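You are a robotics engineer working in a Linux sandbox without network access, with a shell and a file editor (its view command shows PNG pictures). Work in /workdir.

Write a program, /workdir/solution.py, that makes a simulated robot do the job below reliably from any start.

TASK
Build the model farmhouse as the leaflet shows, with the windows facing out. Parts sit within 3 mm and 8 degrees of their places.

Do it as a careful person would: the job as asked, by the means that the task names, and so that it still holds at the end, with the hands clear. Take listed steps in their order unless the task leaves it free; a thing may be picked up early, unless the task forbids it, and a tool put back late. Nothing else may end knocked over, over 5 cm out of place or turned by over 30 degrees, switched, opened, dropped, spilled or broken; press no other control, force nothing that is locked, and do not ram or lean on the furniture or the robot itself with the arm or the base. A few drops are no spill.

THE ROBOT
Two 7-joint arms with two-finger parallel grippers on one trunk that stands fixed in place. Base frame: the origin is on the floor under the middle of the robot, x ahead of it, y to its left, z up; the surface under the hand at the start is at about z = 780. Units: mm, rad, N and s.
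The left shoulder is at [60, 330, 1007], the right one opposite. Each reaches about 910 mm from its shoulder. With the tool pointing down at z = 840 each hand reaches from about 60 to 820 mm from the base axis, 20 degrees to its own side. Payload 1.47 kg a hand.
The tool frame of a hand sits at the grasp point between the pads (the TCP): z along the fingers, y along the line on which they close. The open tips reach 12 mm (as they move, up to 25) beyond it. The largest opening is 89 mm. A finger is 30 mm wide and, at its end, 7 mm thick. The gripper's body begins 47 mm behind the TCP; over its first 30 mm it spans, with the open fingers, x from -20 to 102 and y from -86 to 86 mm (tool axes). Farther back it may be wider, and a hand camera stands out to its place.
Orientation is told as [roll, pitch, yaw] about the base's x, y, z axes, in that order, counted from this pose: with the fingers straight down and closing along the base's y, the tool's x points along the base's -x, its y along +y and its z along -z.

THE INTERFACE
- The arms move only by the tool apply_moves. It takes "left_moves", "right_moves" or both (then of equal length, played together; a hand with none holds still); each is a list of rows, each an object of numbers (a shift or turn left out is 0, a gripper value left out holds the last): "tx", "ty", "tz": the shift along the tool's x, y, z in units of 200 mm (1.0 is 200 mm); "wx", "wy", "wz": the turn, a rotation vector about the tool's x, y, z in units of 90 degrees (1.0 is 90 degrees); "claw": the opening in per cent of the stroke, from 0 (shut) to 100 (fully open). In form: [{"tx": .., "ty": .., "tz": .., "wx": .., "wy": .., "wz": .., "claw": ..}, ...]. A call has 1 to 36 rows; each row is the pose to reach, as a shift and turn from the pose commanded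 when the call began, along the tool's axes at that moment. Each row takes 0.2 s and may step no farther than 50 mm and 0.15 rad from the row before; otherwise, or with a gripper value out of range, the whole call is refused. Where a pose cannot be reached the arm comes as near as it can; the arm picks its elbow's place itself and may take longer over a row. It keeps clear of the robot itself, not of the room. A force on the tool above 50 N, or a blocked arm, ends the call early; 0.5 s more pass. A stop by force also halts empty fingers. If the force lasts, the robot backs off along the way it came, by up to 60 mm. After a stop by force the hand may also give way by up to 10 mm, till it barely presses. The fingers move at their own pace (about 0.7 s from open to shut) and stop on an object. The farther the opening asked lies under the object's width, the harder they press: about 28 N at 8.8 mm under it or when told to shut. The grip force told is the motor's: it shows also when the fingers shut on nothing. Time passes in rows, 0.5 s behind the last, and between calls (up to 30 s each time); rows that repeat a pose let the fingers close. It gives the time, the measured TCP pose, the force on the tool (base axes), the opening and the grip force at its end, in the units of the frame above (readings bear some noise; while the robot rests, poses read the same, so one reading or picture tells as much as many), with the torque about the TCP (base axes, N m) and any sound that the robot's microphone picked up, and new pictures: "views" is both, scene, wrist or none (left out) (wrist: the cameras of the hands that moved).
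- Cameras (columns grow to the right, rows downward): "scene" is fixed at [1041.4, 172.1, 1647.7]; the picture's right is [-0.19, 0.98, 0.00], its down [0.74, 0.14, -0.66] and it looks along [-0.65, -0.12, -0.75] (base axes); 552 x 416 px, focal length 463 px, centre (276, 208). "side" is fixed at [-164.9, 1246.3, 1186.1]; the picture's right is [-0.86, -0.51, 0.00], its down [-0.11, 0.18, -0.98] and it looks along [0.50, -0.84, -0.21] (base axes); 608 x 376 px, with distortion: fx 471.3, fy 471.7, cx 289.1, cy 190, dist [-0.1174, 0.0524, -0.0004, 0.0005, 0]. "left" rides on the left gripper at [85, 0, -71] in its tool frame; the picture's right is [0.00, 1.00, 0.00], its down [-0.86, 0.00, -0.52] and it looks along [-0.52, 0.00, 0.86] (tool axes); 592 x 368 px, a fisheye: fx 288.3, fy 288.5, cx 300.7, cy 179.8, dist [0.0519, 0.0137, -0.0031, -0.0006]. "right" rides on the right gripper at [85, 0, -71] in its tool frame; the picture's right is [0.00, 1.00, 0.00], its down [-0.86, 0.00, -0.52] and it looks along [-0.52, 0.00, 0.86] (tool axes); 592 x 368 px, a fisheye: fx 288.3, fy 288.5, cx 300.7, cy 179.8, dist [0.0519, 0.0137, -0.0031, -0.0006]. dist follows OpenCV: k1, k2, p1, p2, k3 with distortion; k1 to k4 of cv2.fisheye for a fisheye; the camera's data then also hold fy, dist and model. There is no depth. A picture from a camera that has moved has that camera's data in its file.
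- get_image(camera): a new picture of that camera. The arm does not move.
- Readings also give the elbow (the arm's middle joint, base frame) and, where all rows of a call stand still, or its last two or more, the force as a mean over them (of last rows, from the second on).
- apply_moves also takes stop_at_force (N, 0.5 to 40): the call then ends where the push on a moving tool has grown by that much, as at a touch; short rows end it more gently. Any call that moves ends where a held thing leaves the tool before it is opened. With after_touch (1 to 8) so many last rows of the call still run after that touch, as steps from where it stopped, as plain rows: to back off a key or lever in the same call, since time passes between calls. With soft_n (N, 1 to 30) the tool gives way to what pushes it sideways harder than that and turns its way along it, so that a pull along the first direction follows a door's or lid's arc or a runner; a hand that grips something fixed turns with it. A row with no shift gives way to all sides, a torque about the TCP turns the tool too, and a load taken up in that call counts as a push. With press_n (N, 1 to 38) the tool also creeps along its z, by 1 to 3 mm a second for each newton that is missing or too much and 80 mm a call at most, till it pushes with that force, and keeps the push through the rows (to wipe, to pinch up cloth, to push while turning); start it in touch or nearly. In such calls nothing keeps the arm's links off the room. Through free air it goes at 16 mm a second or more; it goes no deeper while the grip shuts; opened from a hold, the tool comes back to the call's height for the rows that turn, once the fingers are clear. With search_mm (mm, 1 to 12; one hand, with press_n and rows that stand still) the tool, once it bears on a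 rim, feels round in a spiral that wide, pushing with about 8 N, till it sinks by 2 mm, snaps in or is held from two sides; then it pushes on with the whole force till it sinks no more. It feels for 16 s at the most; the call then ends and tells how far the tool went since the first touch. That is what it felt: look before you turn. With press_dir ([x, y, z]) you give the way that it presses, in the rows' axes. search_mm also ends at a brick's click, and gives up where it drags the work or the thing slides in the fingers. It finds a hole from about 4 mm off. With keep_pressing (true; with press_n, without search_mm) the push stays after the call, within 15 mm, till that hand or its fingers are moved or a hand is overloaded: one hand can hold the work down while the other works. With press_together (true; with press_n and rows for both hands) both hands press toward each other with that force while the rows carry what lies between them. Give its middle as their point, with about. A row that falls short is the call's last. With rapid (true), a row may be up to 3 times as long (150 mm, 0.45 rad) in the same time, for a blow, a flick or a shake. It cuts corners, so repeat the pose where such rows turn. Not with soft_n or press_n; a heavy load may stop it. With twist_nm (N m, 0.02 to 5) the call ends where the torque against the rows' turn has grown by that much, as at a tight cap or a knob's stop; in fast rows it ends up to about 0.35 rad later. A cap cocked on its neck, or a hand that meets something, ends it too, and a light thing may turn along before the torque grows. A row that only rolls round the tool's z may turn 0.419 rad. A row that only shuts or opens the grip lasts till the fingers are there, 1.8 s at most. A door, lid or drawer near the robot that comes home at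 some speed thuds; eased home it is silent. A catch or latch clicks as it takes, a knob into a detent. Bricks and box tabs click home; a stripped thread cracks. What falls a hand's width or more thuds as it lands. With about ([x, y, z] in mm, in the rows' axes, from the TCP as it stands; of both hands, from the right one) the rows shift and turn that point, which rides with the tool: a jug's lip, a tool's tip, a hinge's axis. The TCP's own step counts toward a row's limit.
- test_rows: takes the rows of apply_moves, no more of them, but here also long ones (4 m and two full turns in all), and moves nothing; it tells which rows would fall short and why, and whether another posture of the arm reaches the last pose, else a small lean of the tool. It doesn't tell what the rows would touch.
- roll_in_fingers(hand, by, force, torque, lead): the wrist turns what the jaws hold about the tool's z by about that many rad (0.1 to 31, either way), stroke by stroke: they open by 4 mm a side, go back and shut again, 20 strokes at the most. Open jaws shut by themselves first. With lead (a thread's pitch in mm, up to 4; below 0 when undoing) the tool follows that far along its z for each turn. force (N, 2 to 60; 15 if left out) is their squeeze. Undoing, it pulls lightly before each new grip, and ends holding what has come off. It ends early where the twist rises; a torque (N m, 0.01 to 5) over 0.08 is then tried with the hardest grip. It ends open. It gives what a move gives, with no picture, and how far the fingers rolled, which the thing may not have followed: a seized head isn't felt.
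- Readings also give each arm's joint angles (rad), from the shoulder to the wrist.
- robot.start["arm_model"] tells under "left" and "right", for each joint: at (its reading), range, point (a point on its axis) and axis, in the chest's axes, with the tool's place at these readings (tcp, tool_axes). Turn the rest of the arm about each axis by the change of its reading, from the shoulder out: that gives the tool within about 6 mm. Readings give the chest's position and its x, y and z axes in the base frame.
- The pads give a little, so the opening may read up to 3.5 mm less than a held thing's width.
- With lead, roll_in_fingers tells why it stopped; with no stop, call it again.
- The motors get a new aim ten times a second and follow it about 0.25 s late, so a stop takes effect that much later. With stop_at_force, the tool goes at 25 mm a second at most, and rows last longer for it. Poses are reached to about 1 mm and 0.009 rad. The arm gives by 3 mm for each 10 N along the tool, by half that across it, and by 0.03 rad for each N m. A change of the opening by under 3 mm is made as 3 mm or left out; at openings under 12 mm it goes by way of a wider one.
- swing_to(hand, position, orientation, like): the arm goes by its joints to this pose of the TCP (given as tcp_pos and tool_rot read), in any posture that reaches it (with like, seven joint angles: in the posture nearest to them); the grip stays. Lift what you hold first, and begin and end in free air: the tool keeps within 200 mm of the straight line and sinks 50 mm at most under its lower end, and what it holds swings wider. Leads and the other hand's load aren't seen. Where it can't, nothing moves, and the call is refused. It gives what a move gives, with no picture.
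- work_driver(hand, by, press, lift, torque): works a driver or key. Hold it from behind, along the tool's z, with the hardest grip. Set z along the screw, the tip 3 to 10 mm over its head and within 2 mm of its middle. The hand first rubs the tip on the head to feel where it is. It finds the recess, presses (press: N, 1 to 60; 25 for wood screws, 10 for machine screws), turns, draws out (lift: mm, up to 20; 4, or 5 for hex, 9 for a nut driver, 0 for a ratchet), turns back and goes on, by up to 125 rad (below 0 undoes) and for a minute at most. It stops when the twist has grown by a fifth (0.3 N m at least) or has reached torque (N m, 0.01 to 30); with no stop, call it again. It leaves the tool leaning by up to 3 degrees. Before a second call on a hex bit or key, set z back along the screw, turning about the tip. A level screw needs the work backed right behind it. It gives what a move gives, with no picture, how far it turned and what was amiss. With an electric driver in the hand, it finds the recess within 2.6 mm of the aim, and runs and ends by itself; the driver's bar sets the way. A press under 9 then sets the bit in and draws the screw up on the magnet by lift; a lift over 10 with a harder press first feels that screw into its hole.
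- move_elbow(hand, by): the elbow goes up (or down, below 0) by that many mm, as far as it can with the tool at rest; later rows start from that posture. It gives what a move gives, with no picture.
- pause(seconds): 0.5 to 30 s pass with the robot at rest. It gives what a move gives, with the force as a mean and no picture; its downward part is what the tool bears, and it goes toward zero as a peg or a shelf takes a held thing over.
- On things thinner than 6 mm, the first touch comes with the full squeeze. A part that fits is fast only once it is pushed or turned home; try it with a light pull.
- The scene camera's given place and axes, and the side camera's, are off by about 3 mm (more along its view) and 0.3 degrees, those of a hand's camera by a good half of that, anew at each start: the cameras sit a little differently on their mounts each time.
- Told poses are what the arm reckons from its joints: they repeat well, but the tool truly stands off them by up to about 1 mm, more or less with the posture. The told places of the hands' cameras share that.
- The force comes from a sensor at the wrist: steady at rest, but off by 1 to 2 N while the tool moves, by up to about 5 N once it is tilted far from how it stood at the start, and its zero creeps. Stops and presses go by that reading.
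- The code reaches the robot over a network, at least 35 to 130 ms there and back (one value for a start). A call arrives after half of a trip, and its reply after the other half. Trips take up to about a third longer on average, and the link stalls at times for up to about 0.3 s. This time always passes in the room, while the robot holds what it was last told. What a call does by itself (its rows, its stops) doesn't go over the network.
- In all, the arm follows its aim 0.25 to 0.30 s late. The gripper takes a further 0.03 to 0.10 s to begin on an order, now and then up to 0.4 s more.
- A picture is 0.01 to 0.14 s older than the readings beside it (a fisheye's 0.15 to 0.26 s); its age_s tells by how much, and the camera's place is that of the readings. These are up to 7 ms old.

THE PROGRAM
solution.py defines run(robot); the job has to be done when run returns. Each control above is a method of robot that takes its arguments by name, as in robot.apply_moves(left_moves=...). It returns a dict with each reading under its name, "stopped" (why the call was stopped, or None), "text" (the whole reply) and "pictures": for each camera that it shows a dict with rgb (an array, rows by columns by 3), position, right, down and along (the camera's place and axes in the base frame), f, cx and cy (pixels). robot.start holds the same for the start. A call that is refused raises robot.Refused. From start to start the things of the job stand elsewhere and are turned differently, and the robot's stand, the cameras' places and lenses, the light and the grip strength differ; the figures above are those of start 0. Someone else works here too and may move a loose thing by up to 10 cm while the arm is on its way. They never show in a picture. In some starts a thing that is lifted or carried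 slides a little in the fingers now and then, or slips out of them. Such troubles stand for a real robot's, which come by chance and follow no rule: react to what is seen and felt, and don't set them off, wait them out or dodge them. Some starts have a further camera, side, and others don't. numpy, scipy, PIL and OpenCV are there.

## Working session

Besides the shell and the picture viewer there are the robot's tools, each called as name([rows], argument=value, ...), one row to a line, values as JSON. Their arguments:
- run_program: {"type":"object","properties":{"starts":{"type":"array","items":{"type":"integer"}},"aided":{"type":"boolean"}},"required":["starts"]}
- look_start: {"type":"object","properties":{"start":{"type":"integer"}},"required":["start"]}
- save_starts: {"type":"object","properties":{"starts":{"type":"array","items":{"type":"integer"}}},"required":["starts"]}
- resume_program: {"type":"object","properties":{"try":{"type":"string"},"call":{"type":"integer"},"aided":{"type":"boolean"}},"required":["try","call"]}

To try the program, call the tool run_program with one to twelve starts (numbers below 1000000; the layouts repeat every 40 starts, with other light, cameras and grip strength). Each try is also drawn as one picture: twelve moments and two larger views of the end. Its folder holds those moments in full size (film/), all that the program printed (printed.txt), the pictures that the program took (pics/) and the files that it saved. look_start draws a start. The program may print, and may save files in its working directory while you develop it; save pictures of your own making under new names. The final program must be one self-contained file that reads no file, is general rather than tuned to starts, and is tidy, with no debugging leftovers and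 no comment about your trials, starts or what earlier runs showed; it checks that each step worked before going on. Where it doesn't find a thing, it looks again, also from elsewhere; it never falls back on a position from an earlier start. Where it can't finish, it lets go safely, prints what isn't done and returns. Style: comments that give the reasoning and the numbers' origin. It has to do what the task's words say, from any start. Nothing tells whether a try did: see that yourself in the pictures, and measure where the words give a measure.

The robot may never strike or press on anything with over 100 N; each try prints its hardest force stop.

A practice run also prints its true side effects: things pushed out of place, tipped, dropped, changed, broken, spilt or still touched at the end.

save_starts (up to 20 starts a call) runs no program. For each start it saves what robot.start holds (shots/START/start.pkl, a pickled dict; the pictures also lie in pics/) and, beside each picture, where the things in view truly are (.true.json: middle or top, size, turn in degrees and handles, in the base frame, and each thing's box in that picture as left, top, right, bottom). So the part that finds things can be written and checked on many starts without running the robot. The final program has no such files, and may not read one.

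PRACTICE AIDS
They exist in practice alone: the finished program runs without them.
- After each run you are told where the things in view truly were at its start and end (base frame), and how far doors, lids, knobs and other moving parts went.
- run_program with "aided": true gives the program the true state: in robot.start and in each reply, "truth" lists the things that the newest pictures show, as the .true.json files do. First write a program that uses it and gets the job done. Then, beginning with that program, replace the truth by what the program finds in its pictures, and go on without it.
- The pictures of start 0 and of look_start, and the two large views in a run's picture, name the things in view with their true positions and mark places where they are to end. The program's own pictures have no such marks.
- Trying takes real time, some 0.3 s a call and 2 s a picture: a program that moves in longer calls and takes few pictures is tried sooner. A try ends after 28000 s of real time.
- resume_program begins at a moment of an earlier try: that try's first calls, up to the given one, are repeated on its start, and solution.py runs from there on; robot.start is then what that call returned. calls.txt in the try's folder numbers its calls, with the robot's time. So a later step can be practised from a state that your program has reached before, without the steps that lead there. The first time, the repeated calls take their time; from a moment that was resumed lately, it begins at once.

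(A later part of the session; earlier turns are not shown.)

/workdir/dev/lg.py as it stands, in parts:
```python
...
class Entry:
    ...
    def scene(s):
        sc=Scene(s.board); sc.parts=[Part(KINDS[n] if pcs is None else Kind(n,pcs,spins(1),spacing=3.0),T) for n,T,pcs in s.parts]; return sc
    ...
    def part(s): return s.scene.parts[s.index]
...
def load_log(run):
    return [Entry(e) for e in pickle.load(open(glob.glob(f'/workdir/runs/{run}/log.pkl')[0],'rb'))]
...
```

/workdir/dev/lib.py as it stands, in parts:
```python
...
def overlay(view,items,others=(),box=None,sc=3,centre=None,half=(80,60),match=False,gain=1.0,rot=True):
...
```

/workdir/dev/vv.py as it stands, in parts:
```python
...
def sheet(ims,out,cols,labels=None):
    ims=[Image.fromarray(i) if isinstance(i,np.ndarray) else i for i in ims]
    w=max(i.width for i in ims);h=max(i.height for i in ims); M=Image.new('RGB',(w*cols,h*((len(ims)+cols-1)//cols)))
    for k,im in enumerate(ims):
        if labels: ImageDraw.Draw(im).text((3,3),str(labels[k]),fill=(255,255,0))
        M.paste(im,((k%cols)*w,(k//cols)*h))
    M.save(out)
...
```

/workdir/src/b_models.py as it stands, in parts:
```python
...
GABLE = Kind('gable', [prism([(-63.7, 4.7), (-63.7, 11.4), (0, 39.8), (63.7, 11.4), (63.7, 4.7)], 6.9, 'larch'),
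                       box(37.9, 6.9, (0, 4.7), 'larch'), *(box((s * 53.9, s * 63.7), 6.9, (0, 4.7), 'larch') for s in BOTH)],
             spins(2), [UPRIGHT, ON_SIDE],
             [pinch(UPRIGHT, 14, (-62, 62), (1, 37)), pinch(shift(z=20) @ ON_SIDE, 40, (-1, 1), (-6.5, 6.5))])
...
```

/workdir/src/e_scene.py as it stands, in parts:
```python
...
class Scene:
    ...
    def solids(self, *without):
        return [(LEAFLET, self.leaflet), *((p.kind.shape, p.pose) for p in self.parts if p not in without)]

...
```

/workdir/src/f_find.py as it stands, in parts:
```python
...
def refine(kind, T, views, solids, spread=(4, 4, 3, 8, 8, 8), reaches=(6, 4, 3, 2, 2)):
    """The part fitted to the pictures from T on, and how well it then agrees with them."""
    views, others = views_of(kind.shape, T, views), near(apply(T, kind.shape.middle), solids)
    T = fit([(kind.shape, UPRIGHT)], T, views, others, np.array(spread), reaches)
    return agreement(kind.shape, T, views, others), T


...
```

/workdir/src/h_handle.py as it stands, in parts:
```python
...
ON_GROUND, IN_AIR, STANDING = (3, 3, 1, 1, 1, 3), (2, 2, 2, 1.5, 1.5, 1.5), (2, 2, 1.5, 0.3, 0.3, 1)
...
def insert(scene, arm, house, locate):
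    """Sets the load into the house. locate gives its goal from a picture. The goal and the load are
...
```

run_program(starts=[1015,1016,3,4,5,6,7,24])

```text
start 1015: the program ran to its end; ended at 507 s after 215 calls; force stops 0; side effects: none; picture: runs/017_start1015/film.png
truly, at the start (base frame, mm): farmhouse base middle [401.0, 0.0, 817.0], turned -90.0 degrees; model balcony middle [374.0, -222.0, 800.0], turned 164.0 degrees; model water trough middle [273.0, -95.0, 798.0], turned 87.0 degrees; long beam middle [312.0, 435.0, 798.0], turned 0.0 degrees; long beam middle [312.0, 394.0, 798.0], turned 0.0 degrees; short beam middle [312.0, 271.0, 798.0], turned 0.0 degrees; short beam middle [312.0, 230.0, 798.0], turned 0.0 degrees; window beam middle [417.0, 428.0, 798.0], turned -82.0 degrees; window beam middle [421.0, 220.0, 798.0], turned -90.0 degrees; short beam middle [312.0, 189.0, 798.0], turned 0.0 degrees; short beam middle [402.0, 126.0, 798.0], turned -1.0 degrees; long beam middle [312.0, 353.0, 798.0], turned 0.0 degrees; long beam middle [312.0, 312.0, 798.0], turned 0.0 degrees; short beam middle [496.0, 403.0, 798.0], turned 51.0 degrees; short beam middle [465.0, 240.0, 798.0], turned 72.0 degrees; model gable middle [246.0, -240.0, 809.0], turned -87.0 degrees
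truly, at the end (base frame, mm): farmhouse base middle [401.0, 0.0, 817.0], turned -90.0 degrees; model balcony middle [374.0, -222.0, 800.0], turned 164.0 degrees; model water trough middle [293.0, 121.0, 798.0], turned -30.0 degrees; long beam middle [312.0, 435.0, 798.0], turned 0.0 degrees; long beam middle [312.0, 394.0, 798.0], turned 0.0 degrees; short beam middle [312.0, 271.0, 798.0], turned 0.0 degrees; short beam middle [312.0, 230.0, 798.0], turned 0.0 degrees; window beam middle [417.0, 428.0, 798.0], turned -82.0 degrees; window beam middle [421.0, 220.0, 798.0], turned -90.0 degrees; short beam middle [312.0, 189.0, 798.0], turned 0.0 degrees; short beam middle [402.0, 126.0, 798.0], turned -1.0 degrees; long beam middle [312.0, 353.0, 798.0], turned 0.0 degrees; long beam middle [312.0, 312.0, 798.0], turned 0.0 degrees; short beam middle [496.0, 403.0, 798.0], turned 51.0 degrees; short beam middle [465.0, 240.0, 798.0], turned 72.0 degrees; model gable middle [246.0, -240.0, 809.0], turned -87.0 degrees
[38] dropped
[213] Not done: the trough could not be set in. Still to be set in: trough, balcony, long beam, long beam, short beam, short beam, window beam, window beam, short beam, short beam, long beam, long beam, short beam, short beam, gable, gable, roof, turret, chimney, spire.

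start 1016: the program ran to its end; ended at 1511 s after 682 calls; force stops 0; side effects: none; picture: runs/017_start1016/film.png
truly, at the start (base frame, mm): farmhouse base middle [501.0, 50.0, 817.0], turned -90.0 degrees; model balcony middle [441.0, -185.0, 800.0], turned -25.0 degrees; model water trough middle [488.0, -107.0, 798.0], turned -98.0 degrees; long beam middle [412.0, 485.0, 798.0], turned 0.0 degrees; long beam middle [412.0, 444.0, 798.0], turned 0.0 degrees; short beam middle [439.0, 303.0, 798.0], turned -10.0 degrees; short beam middle [575.0, 390.0, 798.0], turned -16.0 degrees; window beam middle [497.0, 485.0, 798.0], turned -91.0 degrees; window beam middle [521.0, 270.0, 798.0], turned -90.0 degrees; short beam middle [375.0, 214.0, 798.0], turned -24.0 degrees; short beam middle [378.0, 80.0, 798.0], turned 120.0 degrees; long beam middle [412.0, 403.0, 798.0], turned 0.0 degrees; long beam middle [412.0, 362.0, 798.0], turned 0.0 degrees; short beam middle [584.0, 505.0, 798.0], turned 61.0 degrees; short beam middle [570.0, 270.0, 798.0], turned -90.0 degrees; model gable middle [365.0, -325.0, 809.0], turned -90.0 degrees
truly, at the end (base frame, mm): farmhouse base middle [501.0, 51.0, 817.0], turned -90.0 degrees; model balcony middle [454.0, -100.0, 800.0], turned 180.0 degrees; model water trough middle [463.0, -29.0, 805.0], turned -90.0 degrees; long beam middle [412.0, 485.0, 798.0], turned 0.0 degrees; long beam middle [412.0, 444.0, 798.0], turned 0.0 degrees; short beam middle [439.0, 303.0, 798.0], turned -10.0 degrees; short beam middle [575.0, 390.0, 798.0], turned -16.0 degrees; window beam middle [497.0, 485.0, 798.0], turned -91.0 degrees; window beam middle [521.0, 270.0, 798.0], turned -90.0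 degrees; short beam middle [375.0, 214.0, 798.0], turned -24.0 degrees; short beam middle [378.0, 80.0, 798.0], turned 120.0 degrees; long beam middle [412.0, 403.0, 798.0], turned 0.0 degrees; long beam middle [412.0, 362.0, 798.0], turned 0.0 degrees; short beam middle [584.0, 505.0, 798.0], turned 61.0 degrees; short beam middle [570.0, 270.0, 798.0], turned -90.0 degrees; model gable middle [365.0, -325.0, 809.0], turned -90.0 degrees
[38] dropped
[79] dropped
[112] the balcony is no longer where it was
[175] the balcony catches on the way into its place
[237] the balcony catches on the way into its place
[299] the balcony catches on the way into its place
[361] the balcony catches on the way into its place
[423] the balcony catches on the way into its place
[485] the balcony catches on the way into its place
[547] the balcony catches on the way into its place
[609] the balcony catches on the way into its place
[671] the balcony catches on the way into its place
[672] Not done: the balcony could not be set in. Still to be set in: balcony, long beam, long beam, short beam, short beam, window beam, window beam, short beam, short beam, long beam, long beam, short beam, short beam, gable, gable, roof, turret, chimney, spire.

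start 3: the program ran to its end; ended at 1345 s after 682 calls; force stops 0; side effects: none; picture: runs/017_start3/film.png
truly, at the start (base frame, mm): farmhouse base middle [701.0, -100.0, 817.0], turned -90.0 degrees; model balcony middle [568.0, -219.0, 800.0], turned -156.0 degrees; model water trough middle [788.0, -331.0, 798.0], turned -178.0 degrees; long beam middle [612.0, 335.0, 798.0], turned 0.0 degrees; long beam middle [612.0, 294.0, 798.0], turned 0.0 degrees; short beam middle [612.0, 171.0, 798.0], turned 0.0 degrees; short beam middle [588.0, -54.0, 798.0], turned -109.0 degrees; window beam middle [721.0, 285.0, 798.0], turned -90.0 degrees; window beam middle [721.0, 120.0, 798.0], turned -90.0 degrees; short beam middle [616.0, 58.0, 798.0], turned 47.0 degrees; short beam middle [540.0, -5.0, 798.0], turned -89.0 degrees; long beam middle [612.0, 253.0, 798.0], turned 0.0 degrees; long beam middle [612.0, 212.0, 798.0], turned 0.0 degrees; short beam middle [783.0, 336.0, 798.0], turned -80.0 degrees; short beam middle [770.0, 120.0, 798.0], turned -90.0 degrees; model gable middle [565.0, -475.0, 809.0], turned -90.0 degrees
truly, at the end (base frame, mm): farmhouse base middle [701.0, -100.0, 817.0], turned -90.0 degrees; model balcony middle [657.0, -100.0, 848.0], turned -89.0 degrees; model water trough middle [663.0, -179.0, 805.0], turned -90.0 degrees; long beam middle [751.0, -101.0, 881.0], turned -90.0 degrees; long beam middle [680.0, -100.0, 846.0], turned 90.0 degrees; short beam middle [716.0, -54.0, 873.0], turned 0.0 degrees; short beam middle [715.0, -146.0, 873.0], turned 180.0 degrees; window beam middle [752.0, -99.0, 864.0], turned 90.0 degrees; window beam middle [679.0, -99.0, 864.0], turned -90.0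 degrees; short beam middle [716.0, -145.0, 855.0], turned 0.0 degrees; short beam middle [716.0, -53.0, 855.0], turned -180.0 degrees; long beam middle [752.0, -100.0, 846.0], turned 90.0 degrees; long beam middle [679.0, -100.0, 881.0], turned -90.0 degrees; short beam middle [715.0, -54.0, 890.0], turned 179.0 degrees; short beam middle [714.0, -146.0, 890.0], turned 179.0 degrees; model gable middle [678.0, -99.0, 911.0], turned -91.0 degrees
[46] the trough is no longer where it was
[559] the right arm was stopped (stopped in row 4 (right hand): the held thing left the tool; the commanded pose is now the measured one)
[582] the house is no longer where it was

start 4: the program ran to its end; ended at 914 s after 480 calls; force stops 0; side effects: none; picture: runs/017_start4/film.png
truly, at the start (base frame, mm): farmhouse base middle [443.0, 9.0, 817.0], turned -90.0 degrees; model balcony middle [291.0, -5.0, 800.0], turned -91.0 degrees; model water trough middle [326.0, 30.0, 798.0], turned -27.0 degrees; long beam middle [360.0, 485.0, 787.0], turned -5.0 degrees; long beam middle [352.0, 403.0, 798.0], turned 0.0 degrees; short beam middle [353.0, 280.0, 798.0], turned 0.0 degrees; short beam middle [353.0, 239.0, 798.0], turned 0.0 degrees; window beam middle [461.0, 394.0, 798.0], turned -90.0 degrees; window beam middle [462.0, 229.0, 798.0], turned -90.0 degrees; short beam middle [353.0, 198.0, 798.0], turned 0.0 degrees; short beam middle [324.0, 141.0, 798.0], turned 4.0 degrees; long beam middle [352.0, 362.0, 798.0], turned 0.0 degrees; long beam middle [352.0, 321.0, 798.0], turned 0.0 degrees; short beam middle [549.0, 426.0, 798.0], turned -161.0 degrees; short beam middle [557.0, 235.0, 796.0], turned -167.0 degrees; model gable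 middle [441.0, -236.0, 809.0], turned -180.0 degrees
truly, at the end (base frame, mm): farmhouse base middle [443.0, 9.0, 817.0], turned -90.0 degrees; model balcony middle [398.0, 9.0, 848.0], turned -91.0 degrees; model water trough middle [405.0, -70.0, 805.0], turned -90.0 degrees; long beam middle [494.0, 10.0, 881.0], turned 90.0 degrees; long beam middle [421.0, 10.0, 846.0], turned -90.0 degrees; short beam middle [458.0, -37.0, 890.0], turned 0.0 degrees; short beam middle [457.0, 56.0, 873.0], turned 0.0 degrees; window beam middle [494.0, 10.0, 864.0], turned 91.0 degrees; window beam middle [420.0, 10.0, 864.0], turned -90.0 degrees; short beam middle [458.0, -36.0, 873.0], turned 0.0 degrees; short beam middle [457.0, 56.0, 855.0], turned 0.0 degrees; long beam middle [493.0, 10.0, 846.0], turned -90.0 degrees; long beam middle [422.0, 10.0, 881.0], turned -90.0 degrees; short beam middle [457.0, -36.0, 855.0], turned -180.0 degrees; short beam middle [457.0, 55.0, 890.0], turned -180.0 degrees; model gable middle [494.0, 9.0, 911.0], turned -90.0 degrees
[391] the roof is no longer where it was

start 5: the program ran to its end; ended at 1041 s after 519 calls; force stops 0; side effects: none; picture: runs/017_start5/film.png
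truly, at the start (base frame, mm): farmhouse base middle [499.0, -55.0, 817.0], turned 0.0 degrees; model balcony middle [398.0, -236.0, 800.0], turned 125.0 degrees; model water trough middle [493.0, -206.0, 798.0], turned 3.0 degrees; long beam middle [412.0, 385.0, 798.0], turned 0.0 degrees; long beam middle [412.0, 344.0, 798.0], turned 0.0 degrees; short beam middle [381.0, 230.0, 798.0], turned 175.0 degrees; short beam middle [412.0, 180.0, 798.0], turned 0.0 degrees; window beam middle [521.0, 335.0, 798.0], turned -90.0 degrees; window beam middle [521.0, 155.0, 798.0], turned -89.0 degrees; short beam middle [347.0, -10.0, 798.0], turned -106.0 degrees; short beam middle [412.0, 98.0, 798.0], turned 0.0 degrees; long beam middle [412.0, 303.0, 798.0], turned 0.0 degrees; long beam middle [412.0, 262.0, 798.0], turned 0.0 degrees; short beam middle [600.0, 347.0, 798.0], turned 39.0 degrees; short beam middle [559.0, 118.0, 798.0], turned -87.0 degrees; model gable middle [366.0, -346.0, 809.0], turned -68.0 degrees
truly, at the end (base frame, mm): farmhouse base middle [499.0, -55.0, 817.0], turned 0.0 degrees; model balcony middle [500.0, -99.0, 848.0], turned 1.0 degrees; model water trough middle [579.0, -92.0, 805.0], turned 0.0 degrees; long beam middle [500.0, -76.0, 881.0], turned 0.0 degrees; long beam middle [499.0, -4.0, 881.0], turned 0.0 degrees; short beam middle [546.0, -41.0, 890.0], turned 90.0 degrees; short beam middle [545.0, -41.0, 873.0], turned -90.0 degrees; window beam middle [499.0, -4.0, 864.0], turned -180.0 degrees; window beam middle [500.0, -78.0, 864.0], turned 0.0 degrees; short beam middle [545.0, -40.0, 855.0], turned -90.0 degrees; short beam middle [454.0, -40.0, 890.0], turned 90.0 degrees; long beam middle [499.0, -5.0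, 846.0], turned 0.0 degrees; long beam middle [499.0, -77.0, 846.0], turned 0.0 degrees; short beam middle [453.0, -41.0, 873.0], turned 90.0 degrees; short beam middle [453.0, -41.0, 855.0], turned -90.0 degrees; model gable middle [500.0, -5.0, 911.0], turned 0.0 degrees
[290] the right arm was stopped (stopped in row 4 (right hand): the held thing left the tool; the commanded pose is now the measured one)
[410] the right arm has no way to where it is needed
[410] the right arm has no way to where it is needed
[416] the right arm has no way to where it is needed
[416] the right arm has no way to where it is needed
[424] the turret is no longer where it was

start 6: the program ran to its end; ended at 1416 s after 645 calls; force stops 0; side effects: none; picture: runs/017_start6/film.png
truly, at the start (base frame, mm): farmhouse base middle [443.0, 64.0, 817.0], turned -90.0 degrees; model balcony middle [302.0, 121.0, 800.0], turned 172.0 degrees; model water trough middle [310.0, -284.0, 798.0], turned 175.0 degrees; long beam middle [352.0, 498.0, 798.0], turned 0.0 degrees; long beam middle [352.0, 457.0, 798.0], turned 0.0 degrees; short beam middle [353.0, 334.0, 798.0], turned 0.0 degrees; short beam middle [330.0, 288.0, 798.0], turned 172.0 degrees; window beam middle [461.0, 449.0, 798.0], turned -90.0 degrees; window beam middle [462.0, 284.0, 798.0], turned -90.0 degrees; short beam middle [353.0, 252.0, 798.0], turned 0.0 degrees; short beam middle [353.0, 211.0, 798.0], turned 0.0 degrees; long beam middle [352.0, 416.0, 798.0], turned 0.0 degrees; long beam middle [352.0, 375.0, 798.0], turned 0.0 degrees; short beam middle [536.0, 460.0, 798.0], turned 149.0 degrees; short beam middle [536.0, 310.0, 798.0], turned -19.0 degrees; model gable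 middle [444.0, -428.0, 787.0], turned -175.0 degrees
truly, at the end (base frame, mm): farmhouse base middle [443.0, 66.0, 817.0], turned -90.0 degrees; model balcony middle [399.0, 65.0, 848.0], turned -91.0 degrees; model water trough middle [405.0, -15.0, 805.0], turned -90.0 degrees; long beam middle [421.0, 66.0, 846.0], turned -90.0 degrees; long beam middle [421.0, 65.0, 881.0], turned -90.0 degrees; short beam middle [456.0, 111.0, 890.0], turned 0.0 degrees; short beam middle [456.0, 112.0, 873.0], turned -179.0 degrees; window beam middle [493.0, 66.0, 864.0], turned 90.0 degrees; window beam middle [420.0, 65.0, 864.0], turned -90.0 degrees; short beam middle [457.0, 19.0, 890.0], turned 0.0 degrees; short beam middle [457.0, 19.0, 873.0], turned 1.0 degrees; long beam middle [493.0, 66.0, 846.0], turned -90.0 degrees; long beam middle [493.0, 66.0, 881.0], turned -90.0 degrees; short beam middle [456.0, 112.0, 855.0], turned 180.0 degrees; short beam middle [457.0, 20.0, 855.0], turned 0.0 degrees; model gable middle [453.0, -414.0, 787.0], turned -180.0 degrees
[220] the window beam catches on the way into its place
[438] the fingers missed the gable
[456] the right arm was stopped (stopped in row 2 (right hand): the held thing left the tool; the commanded pose is now the measured one)
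[475] the fingers missed the gable
[493] the right arm was stopped (stopped in row 2 (right hand): the held thing left the tool; the commanded pose is now the measured one)
[512] the fingers missed the gable
[531] the fingers missed the gable
[549] the right arm was stopped (stopped in row 2 (right hand): the held thing left the tool; the commanded pose is now the measured one)
[568] the fingers missed the gable
[586] the fingers missed the gable
[604] the right arm was stopped (stopped in row 2 (right hand): the held thing left the tool; the commanded pose is now the measured one)
[622] the fingers missed the gable
[641] the fingers missed the gable
[643] Not done: the gable could not be set in. Still to be set in: gable, roof, turret, chimney, spire.

start 7: the program ran to its end; ended at 893 s after 470 calls; force stops 0; side effects: none; picture: runs/017_start7/film.png
truly, at the start (base frame, mm): farmhouse base middle [501.0, -50.0, 817.0], turned -90.0 degrees; model balcony middle [382.0, -263.0, 800.0], turned -89.0 degrees; model water trough middle [413.0, -186.0, 798.0], turned -124.0 degrees; long beam middle [412.0, 385.0, 798.0], turned 0.0 degrees; long beam middle [412.0, 344.0, 798.0], turned 0.0 degrees; short beam middle [602.0, 317.0, 798.0], turned -58.0 degrees; short beam middle [412.0, 180.0, 798.0], turned 0.0 degrees; window beam middle [505.0, 416.0, 797.0], turned 91.0 degrees; window beam middle [498.0, 80.0, 798.0], turned 8.0 degrees; short beam middle [412.0, 139.0, 798.0], turned 0.0 degrees; short beam middle [372.0, -11.0, 798.0], turned 111.0 degrees; long beam middle [412.0, 303.0, 798.0], turned 0.0 degrees; long beam middle [412.0, 262.0, 798.0], turned 0.0 degrees; short beam middle [535.0, 369.0, 798.0], turned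 -89.0 degrees; short beam middle [570.0, 170.0, 798.0], turned -90.0 degrees; model gable middle [365.0, -425.0, 809.0], turned -90.0 degrees
truly, at the end (base frame, mm): farmhouse base middle [501.0, -50.0, 817.0], turned -90.0 degrees; model balcony middle [457.0, -50.0, 848.0], turned -90.0 degrees; model water trough middle [463.0, -130.0, 805.0], turned -90.0 degrees; long beam middle [552.0, -50.0, 846.0], turned -90.0 degrees; long beam middle [480.0, -50.0, 846.0], turned -90.0 degrees; short beam middle [516.0, -5.0, 890.0], turned -1.0 degrees; short beam middle [515.0, -97.0, 890.0], turned -1.0 degrees; window beam middle [552.0, -51.0, 864.0], turned 90.0 degrees; window beam middle [479.0, -51.0, 864.0], turned -90.0 degrees; short beam middle [516.0, -97.0, 855.0], turned 0.0 degrees; short beam middle [516.0, -5.0, 855.0], turned 180.0 degrees; long beam middle [551.0, -51.0, 881.0], turned 90.0 degrees; long beam middle [480.0, -51.0, 881.0], turned -91.0 degrees; short beam middle [515.0, -97.0, 873.0], turned -180.0 degrees; short beam middle [516.0, -5.0, 873.0], turned -180.0 degrees; model gable middle [552.0, -51.0, 911.0], turned -90.0 degrees
[65] the long beam is no longer where it was

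start 24: the program ran to its end; ended at 1099 s after 602 calls; force stops 1, the hardest at 60 N; side effects: none; picture: runs/017_start24/film.png
truly, at the start (base frame, mm): farmhouse base middle [401.0, 0.0, 817.0], turned -90.0 degrees; model balcony middle [280.0, -236.0, 800.0], turned -97.0 degrees; model water trough middle [415.0, -249.0, 798.0], turned -22.0 degrees; long beam middle [509.0, 448.0, 797.0], turned -155.0 degrees; long beam middle [312.0, 394.0, 798.0], turned 0.0 degrees; short beam middle [312.0, 271.0, 798.0], turned 0.0 degrees; short beam middle [312.0, 230.0, 798.0], turned 0.0 degrees; window beam middle [368.0, 436.0, 798.0], turned 178.0 degrees; window beam middle [421.0, 220.0, 798.0], turned -90.0 degrees; short beam middle [312.0, 189.0, 798.0], turned 0.0 degrees; short beam middle [280.0, 115.0, 798.0], turned -75.0 degrees; long beam middle [312.0, 353.0, 798.0], turned 0.0 degrees; long beam middle [312.0, 312.0, 798.0], turned 0.0 degrees; short beam middle [524.0, 311.0, 787.0], turned -88.0 degrees; short beam middle [470.0, 220.0, 798.0], turned -90.0 degrees; model gable middle [265.0, -375.0, 809.0], turned -90.0 degrees
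truly, at the end (base frame, mm): farmhouse base middle [401.0, 0.0, 817.0], turned -90.0 degrees; model balcony middle [356.0, 0.0, 848.0], turned -90.0 degrees; model water trough middle [363.0, -80.0, 805.0], turned 90.0 degrees; long beam middle [451.0, 0.0, 881.0], turned 90.0 degrees; long beam middle [451.0, -1.0, 846.0], turned -90.0 degrees; short beam middle [415.0, 46.0, 873.0], turned 0.0 degrees; short beam middle [415.0, -46.0, 873.0], turned 0.0 degrees; window beam middle [452.0, 0.0, 864.0], turned 90.0 degrees; window beam middle [378.0, 0.0, 864.0], turned -90.0 degrees; short beam middle [415.0, 45.0, 855.0], turned 0.0 degrees; short beam middle [415.0, -46.0, 890.0], turned -180.0 degrees; long beam middle [379.0, 0.0, 881.0], turned -90.0 degrees; long beam middle [379.0, -1.0, 846.0], turned -90.0 degrees; short beam middle [414.0, 46.0, 890.0], turned 0.0 degrees; short beam middle [415.0, -47.0, 855.0], turned -180.0 degrees; model gable middle [378.0, 0.0, 911.0], turned -90.0 degrees
[129] the right arm has no way to where it is needed
[308] the right arm has no way to where it is needed
[405] the left arm has no way to where it is needed
[488] the left arm was stopped on its way (stopped in row 13 (right hand): the force on the tool passed its limit at 60 N (the readings are from after the stop) (hand on the other arm); the commanded pose is now the measured one)
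[529] the turret is no longer where it was
```

```bash
cd /workdir && N=16 python dev/summ.py 017 3 4 5 7 24 | cut -c1-170
```

```text
== 3: 20 placed: tr0.0g3 ba0.3 lo0.4g2 lo0.3g2 sh2.1 sh0.3 wi0.6g2 wi0.5x2g2 sh-0.3 sh0.5 lo0.1g2 lo0.6g2 sh0.7g2 sh0.4g2 ga0.3 ga0.5x10 ro1.1g4 tu-0.3x3 ch-1.5 sp0.8
    [  47| 28] EASE trough 788 -331 797 up 0.00 -0.00 1.00
    [  97| 38]   load 0.38 -6.2 0.7 5.9 / 0.1 -1.9 -0.1 gap 18.8
    [ 111| 46] !! the trough is no longer where it was
    [ 130| 56] DETECT trough cpu 4 0.54 at 678 -246 797 up -0.00 -0.00 1.00
    [ 486|250] EASE window beam 721 286 798 up 0.00 0.00 1.00
    [ 542|288]   load 0.22 -0.3 -0.1 1.5 / -0.1 0.0 -0.2 gap 15.2
    [ 545|289]   load 0.24 -0.3 0.1 -0.2 / -0.1 0.3 -0.0 gap 15.2
    [ 662|348]   load 0.51 -0.1 0.1 2.9 / 0.0 0.5 -0.1 gap 14.0
    [ 942|494]   load 0.48 1.8 -0.1 7.1 / -0.0 0.1 -0.0 gap 14.0
    [1019|528]   load 0.52 -2.2 -0.0 4.0 / 0.2 -0.7 0.1 gap 14.0
    ...
    [1258|634]   load 0.20 -0.7 -0.0 0.1 / 0.1 -0.4 -0.0 gap 20.0
    [1260|635]   load 0.18 0.1 -0.0 -0.0 / 0.1 0.1 -0.0 gap 20.0
    [1344|682] END real 1749 cpu 170
== 4: 20 placed: tr-0.2 ba0.8 lo0.7 lo0.6 sh0.2 sh0.8 wi0.4x2 wi1.0x2 sh0.7 sh0.2x2 lo0.5 lo0.3g3 sh0.1 sh0.1x3 ga1.1 ga0.8 ro-0.4g2 tu0.3 ch-0.5x4 sp0.6
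    [ 493|254] EASE long beam 361 485 786 up -0.00 1.00 -0.00
    [ 744|391] !! the roof is no longer where it was
    [ 760|401] DETECT roof cpu 12 0.69 at 538 -367 816 up -0.06 -0.00 1.00
    [ 827|428]   load 0.24 -0.2 0.0 0.1 / 0.1 -0.1 0.0 gap 20.0
    [ 914|480] END real 1205 cpu 81
== 5: 20 placed: tr-0.0 ba0.3 lo0.5 lo0.4 sh0.4 sh0.2 wi0.2 wi0.3 sh0.3 sh0.4 lo0.6 lo0.5 sh0.4x4 sh0.7x2g2 ga0.4 ga0.6x14 ro0.7 tu-0.2g4 ch-2.9x17 sp1.2
    [ 500|248]   load 0.46 0.6 0.1 2.8 / 0.0 -0.1 0.1 gap 14.1
    [ 596|290]   STOPPED stopped in row 4 (right hand): the held thing left the tool; the commanded pose is now the measured one
    [ 596|290] !! the right arm was stopped (stopped in row 4 (right hand): the held thing left the tool; the commanded pose is now the measured one)
    [ 618|303] DETECT short beam cpu 16 0.64 at 406 98 798 up 0.00 -0.00 1.00
    [ 778|373]   load 0.41 -0.7 0.2 3.4 / -0.0 -1.1 0.0 gap 14.1
    [ 840|410] !! the right arm has no way to where it is needed
    [ 840|410] !! the right arm has no way to where it is needed
    [ 856|416] !! the right arm has no way to where it is needed
    [ 856|416] !! the right arm has no way to where it is needed
    [ 860|418]   load 0.20 -0.4 -0.1 0.5 / 0.1 -0.4 -0.0 gap 20.1
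    [ 870|424] !! the turret is no longer where it was
    [ 888|437] DETECT turret cpu 3 0.37 at 358 59 811 up -0.00 0.00 1.00
    [1037|517]   seat spire 0.51 max 2.7 z 0.8..1.7 slant 45
    [1041|519] END real 1441 cpu 124
== 7: 20 placed: tr-0.3 ba1.1 lo1.0g2 lo0.2 sh0.5x3 sh0.0 wi0.1 wi2.2 sh0.8 sh0.2 lo0.5x2 lo0.3 sh0.4 sh0.3x5 ga0.4 ga0.3x2 ro-0.3 tu0.2 ch-0.6 sp0.5
    [ 135| 65] !! the long beam is no longer where it was
    [ 151| 75] DETECT long beam cpu 8 0.57 at 462 210 798 up 0.00 -0.00 1.00
    [ 786|409]   seat roof 0.57 max 3.4 z -3.1..-0.3 slant 44
    [ 893|470] END real 1200 cpu 78
== 24: 20 placed: tr0.5 ba-0.0 lo0.3 lo0.7g2 sh0.7x4 sh0.4x2 wi2.2x8 wi0.5 sh0.5x5 sh0.3x2 lo0.3g2 lo0.4 sh0.2 sh0.4x3g4 ga0.6 ga0.3g2 ro1.0 tu-0.4x3g2 ch0.1x6 sp1.0
    [  44| 28] FIND 12 views; missing ['long beam']
    [ 116| 56] FIND 12 views; missing ['long beam']
    [ 139| 64]   load 0.24 -0.3 -0.1 -0.1 / 0.1 -0.4 -0.1 gap 46.0
    [ 223|129] !! the right arm has no way to where it is needed
    [ 546|308] !! the right arm has no way to where it is needed
    [ 689|386]   load 0.59 -0.2 -0.1 3.4 / 0.0 0.2 -0.0 gap 14.1
    [ 709|397] EASE short beam 526 310 786 up -0.00 1.00 -0.00
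    [ 730|405] !! the left arm has no way to where it is needed
    [ 744|413] EASE short beam 400 -135 800 up 0.00 1.00 -0.00
    [ 777|424]   load 0.53 -0.2 -0.4 3.4 / -0.0 -1.9 -0.1 gap 17.5
    ...
    [1006|552]   load 0.24 -0.5 0.1 -0.2 / 0.0 -1.1 0.0 gap 19.4
    [1009|553]   load 0.23 -0.5 -0.0 -0.8 / -0.0 0.3 0.0 gap 19.4
    [1099|602] END real 1460 cpu 101
```

```bash
cd /workdir && grep -v "load\|track\|lower" runs/017_start1015/diag.txt | cut -c1-140 | head -24; echo; grep -v "load\|track\|lower\|peck" runs/017_start1016/diag.txt | cut -c1-140 | head -34
```

```text
[  46| 28] FIND 12 views; missing []
[  46| 28] GRASP left trough at 273 -95 799 cost 0.4 gap 54 tilt 0/0 lean 0 tip 4 0 6 -> 364 -80 797 real 143
[  78| 30]   confirm trough 0.63 -0.2 -0.6 -0.2 / 0.6 -0.2 0.0
[  87| 36] !! FORCED DROP trough 333 -84 854 house 402 -0 818
[  90| 38] !! dropped
[ 121| 54] DETECT trough cpu 3 0.58 at 326 -127 797 up 0.00 0.00 -1.00
[ 121| 54] FIND 5 views; missing []
[ 121| 54] EASE trough 326 -127 797 up 0.00 0.00 -1.00
[ 121| 54] HANDOVER? trough
[ 121| 54] GRASP left trough at 326 -127 797 cost 1.0 gap 54 tilt 15/15 lean 0 tip 5 0 12 -> 295 120 807 real 211
[ 121| 55]   test_rows: left hand would fall short: row 6, 7, 8, 9 (row 6: joint 1 at its end (1 is at the shoulder); short by 17.0 mm and 0
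[ 121| 56]   test_rows: left hand would fall short: row 7, 8, 9, 10 (row 7: joint 1 at its end (1 is at the shoulder); short by 16.0 mm and 
[ 121| 57]   test_rows: left hand would fall short: row 8, 9, 10, 11, 12 (row 8: joint 1 at its end (1 is at the shoulder); short by 17.0 mm
[ 136| 59]   confirm trough 0.62 -0.8 -0.3 1.0 / 0.3 -0.1 0.1
[ 158| 71]   confirm trough 0.64 1.5 -1.3 0.4 / 0.5 0.8 -0.2
[ 158| 71] EASE trough 297 119 798 up -0.00 0.00 -1.00
[ 158| 71] HANDOVER? trough
[ 169| 73] GRASP right trough at 297 119 798 cost 0.7 gap 54 tilt 0/0 lean 0 tip -4 0 16 -> 400 -150 807 real 259
[ 173| 75]   confirm trough 0.64 0.0 1.4 -0.4 / -0.2 -0.5 0.2
[ 195| 87]   confirm trough 0.60 -0.6 1.3 0.4 / -0.8 -0.6 -0.3
[ 195| 87] EASE trough 399 -148 798 up 0.00 -0.00 -1.00
[ 195| 87] HANDOVER? trough
[ 195| 87] GRASP right trough at 399 -148 798 cost 0.1 gap 54 tilt 0/0 lean 0 tip -4 0 16 -> 295 120 807 real 294
[ 206| 89]   confirm trough 0.62 -0.3 0.4 0.3 / -1.0 -0.7 -0.1

[  57| 28] FIND 12 views; missing []
[  57| 28] GRASP left trough at 488 -107 798 cost 0.5 gap 54 tilt 0/0 lean 0 tip -4 0 6 -> 463 -29 796 real 181
[  94| 30]   confirm trough 0.52 -0.0 -1.1 1.2 / 0.2 -0.1 -0.1
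[ 103| 36] !! FORCED DROP trough 476 -68 852 house 501 51 817
[ 106| 38] !! dropped
[ 131| 53] DETECT trough cpu 4 0.58 at 475 -68 799 up -0.00 -0.00 1.00
[ 131| 53] FIND 5 views; missing []
[ 131| 53] GRASP left trough at 475 -68 799 cost 0.4 gap 54 tilt 0/0 lean 0 tip 0 0 6 -> 463 -29 796 real 242
[ 138| 55]   confirm trough 0.62 -0.1 -1.1 0.4 / 0.2 -0.1 -0.5
[ 148| 61]   confirm base 0.70 0.2 -0.9 -0.2 / -0.2 -0.3 -0.1
[ 156| 64]   straight 0 -0.0 0.1 -0.5 / 0.0 -0.4 0.2 -> -0.0 0.1 -0.5 / 0.0 -0.4 0.2 F 0.2 0.0 0.8
[ 162| 69]   seat trough 0.38 max 1.5 z -0.4..0.7 slant 45
[ 162| 69] PLACED trough seen off by 1.1 -0.7 0.1 / -1.1 -0.6 0.3 house 515.7 49.5 789.3 -90.3
[ 162| 69] GRASP left balcony at 441 -185 800 cost 0.6 gap 80 tilt 0/0 lean 0 tip 0 0 9 -> 457 50 837 real 275
[ 164| 71]   confirm balcony 0.47 -0.3 -1.0 0.3 / -0.3 0.0 -0.1
[ 175| 77] !! FORCED DROP balcony 451 -28 897 house 501 50 817
[ 178| 79] !! dropped
[ 202| 94] DETECT balcony cpu 15 0.52 at 462 -20 812 up -0.00 -1.00 -0.00
[ 202| 94] FIND 5 views; missing []
[ 202| 94] EASE balcony 462 -20 812 up -0.00 -1.00 -0.00
[ 202| 94] HANDOVER? balcony
[ 235| 96] GRASP right balcony at 462 -20 812 cost 7.6 gap 80 tilt 60/30 lean 0 tip -0 -3 13 -> 454 -130 811 real 382
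[ 243| 98]   confirm balcony 0.52 0.0 -0.5 0.4 / -0.1 0.1 -0.1
[ 267|110]   confirm balcony 0.39 -0.1 0.1 0.5 / 0.4 0.4 -0.2
[ 267|110] EASE balcony 454 -131 801 up 0.00 0.00 -1.00
[ 267|110] HANDOVER? balcony
[ 267|110] GRASP right balcony at 454 -131 801 cost 11.0 gap 76 tilt 30/60 lean 0 tip 0 5 9 -> 463 -136 800 real 439
[ 289|112]   confirm balcony 0.16 0.0 0.0 0.0 / 0.0 0.0 0.0
[ 289|112] !! the balcony is no longer where it was
[ 303|122] DETECT balcony cpu 21 0.54 at 453 -130 800 up 0.00 0.00 1.00
[ 303|122] FIND 5 views; missing []
[ 303|122] GRASP right balcony at 453 -130 800 cost 0.9 gap 80 tilt 0/0 lean 0 tip 0 0 9 -> 457 50 837 real 493
[ 329|124]   confirm balcony 0.45 -0.9 0.1 0.8 / -0.1 0.1 -0.1
[ 343|130]   confirm house 0.75 -1.2 0.2 -0.4 / 0.0 0.4 0.2
```

```bash
cd /workdir && cut -c1-150 runs/017_start6/diag.txt | grep -A14 -m1 "EASE gable"; cut -c1-150 runs/017_start6/diag.txt | grep -A8 "^\[ 9[0-9][0-9].*GRASP" | head -22; rm -f /tmp/a.png; cat > /tmp/v.py <<'E'
import sys; sys.path.insert(0,'/workdir/dev')
from lg import *
L=load_log('017_start6'); ims=[];lab=[]
es=[e for e in L if e.what=='confirm' and e.name=='gable' and e.call>430][:3]
for e in es:
    v=e.view; T=refine(GABLE,e.part.pose,[v],e.scene.solids(e.part),ON_GROUND)[1]
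    ims.append(overlay(v,[(GABLE.shape,T)],e.scene.solids(e.part),centre=e.part.middle,half=(115,150),sc=2)); lab.append(f'{e.call}')
sheet(ims,'/tmp/a.png',3,lab)
E
python /tmp/v.py
```

```text
[ 859|430] EASE gable 444 -428 787 up 0.00 1.00 -0.00
[ 859|430] HANDOVER? gable
[ 864|432] GRASP right gable at 444 -428 787 cost 2.6 gap 48 tilt 0/0 lean 0 tip 0 3 20 -> 376 -133 796 real 1235
[ 868|434]   confirm gable 0.60 0.7 0.1 1.1 / -1.3 -0.6 0.0
[ 873|436]   lower -0.1 off 0.3 0.2 0.0 / 0.1 0.2 -0.0 F -0.2 0.1 0.9 -
[ 876|438] !! the fingers missed the gable
[ 896|450] DETECT gable cpu 15 0.56 at 445 -425 786 up 0.00 1.00 -0.00
[ 896|450] FIND 5 views; missing []
[ 896|450] EASE gable 445 -425 786 up 0.00 1.00 -0.00
[ 896|450] HANDOVER? gable
[ 896|450] GRASP right gable at 445 -425 786 cost 2.8 gap 46 tilt 0/0 lean 0 tip 0 3 20 -> 376 -133 796 real 1282
[ 918|452]   confirm gable 0.58 0.3 0.4 1.4 / -1.4 -0.4 0.0
[ 923|454]   lower 0.4 off 0.3 -0.1 0.0 / -0.0 -0.0 0.1 F -0.1 0.4 0.7 -
[ 925|456]   STOPPED stopped in row 2 (right hand): the held thing left the tool; the commanded pose is now the measured one
[ 925|456] !! the right arm was stopped (stopped in row 2 (right hand): the held thing left the tool; the commanded pose is now the measured one)
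[ 947|468] GRASP right gable at 446 -422 786 cost 3.5 gap 48 tilt 10/0 lean 10 tip 0 0 20 -> 376 -133 796 real 1341
[ 969|470]   confirm gable 0.58 0.5 0.2 1.8 / -0.5 -0.7 -0.2
[ 974|472]   lower 0.2 off -0.7 -0.2 -0.0 / -0.1 0.3 -0.1 F -0.6 0.5 0.9 -
[ 975|473]   STOPPED stopped in row 1 (right hand): the held thing left the tool; the commanded pose is now the measured one
[ 978|475] !! the fingers missed the gable
[ 998|487] DETECT gable cpu 14 0.53 at 446 -418 787 up 0.00 1.00 -0.00
[ 998|487] FIND 5 views; missing []
[ 998|487] EASE gable 446 -418 787 up 0.00 1.00 -0.00
[ 998|487] HANDOVER? gable
[ 998|487] GRASP right gable at 446 -418 787 cost 3.5 gap 48 tilt 10/0 lean 10 tip 0 0 20 -> 376 -133 796 real 1403
[1019|489]   confirm gable 0.50 0.4 0.4 1.5 / -0.7 -0.3 -0.2
[1024|491]   lower -0.3 off -0.0 -0.0 -0.0 / 0.1 0.0 0.3 F -0.4 0.3 0.8 -
[1027|493]   STOPPED stopped in row 2 (right hand): the held thing left the tool; the commanded pose is now the measured one
[1027|493] !! the right arm was stopped (stopped in row 2 (right hand): the held thing left the tool; the commanded pose is now the measured one)
[1047|505] DETECT gable cpu 13 0.52 at 446 -417 787 up -0.00 1.00 0.00
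[1047|505] FIND 5 views; missing []
[1047|505] EASE gable 446 -417 787 up -0.00 1.00 0.00
[1047|505] HANDOVER? gable
```

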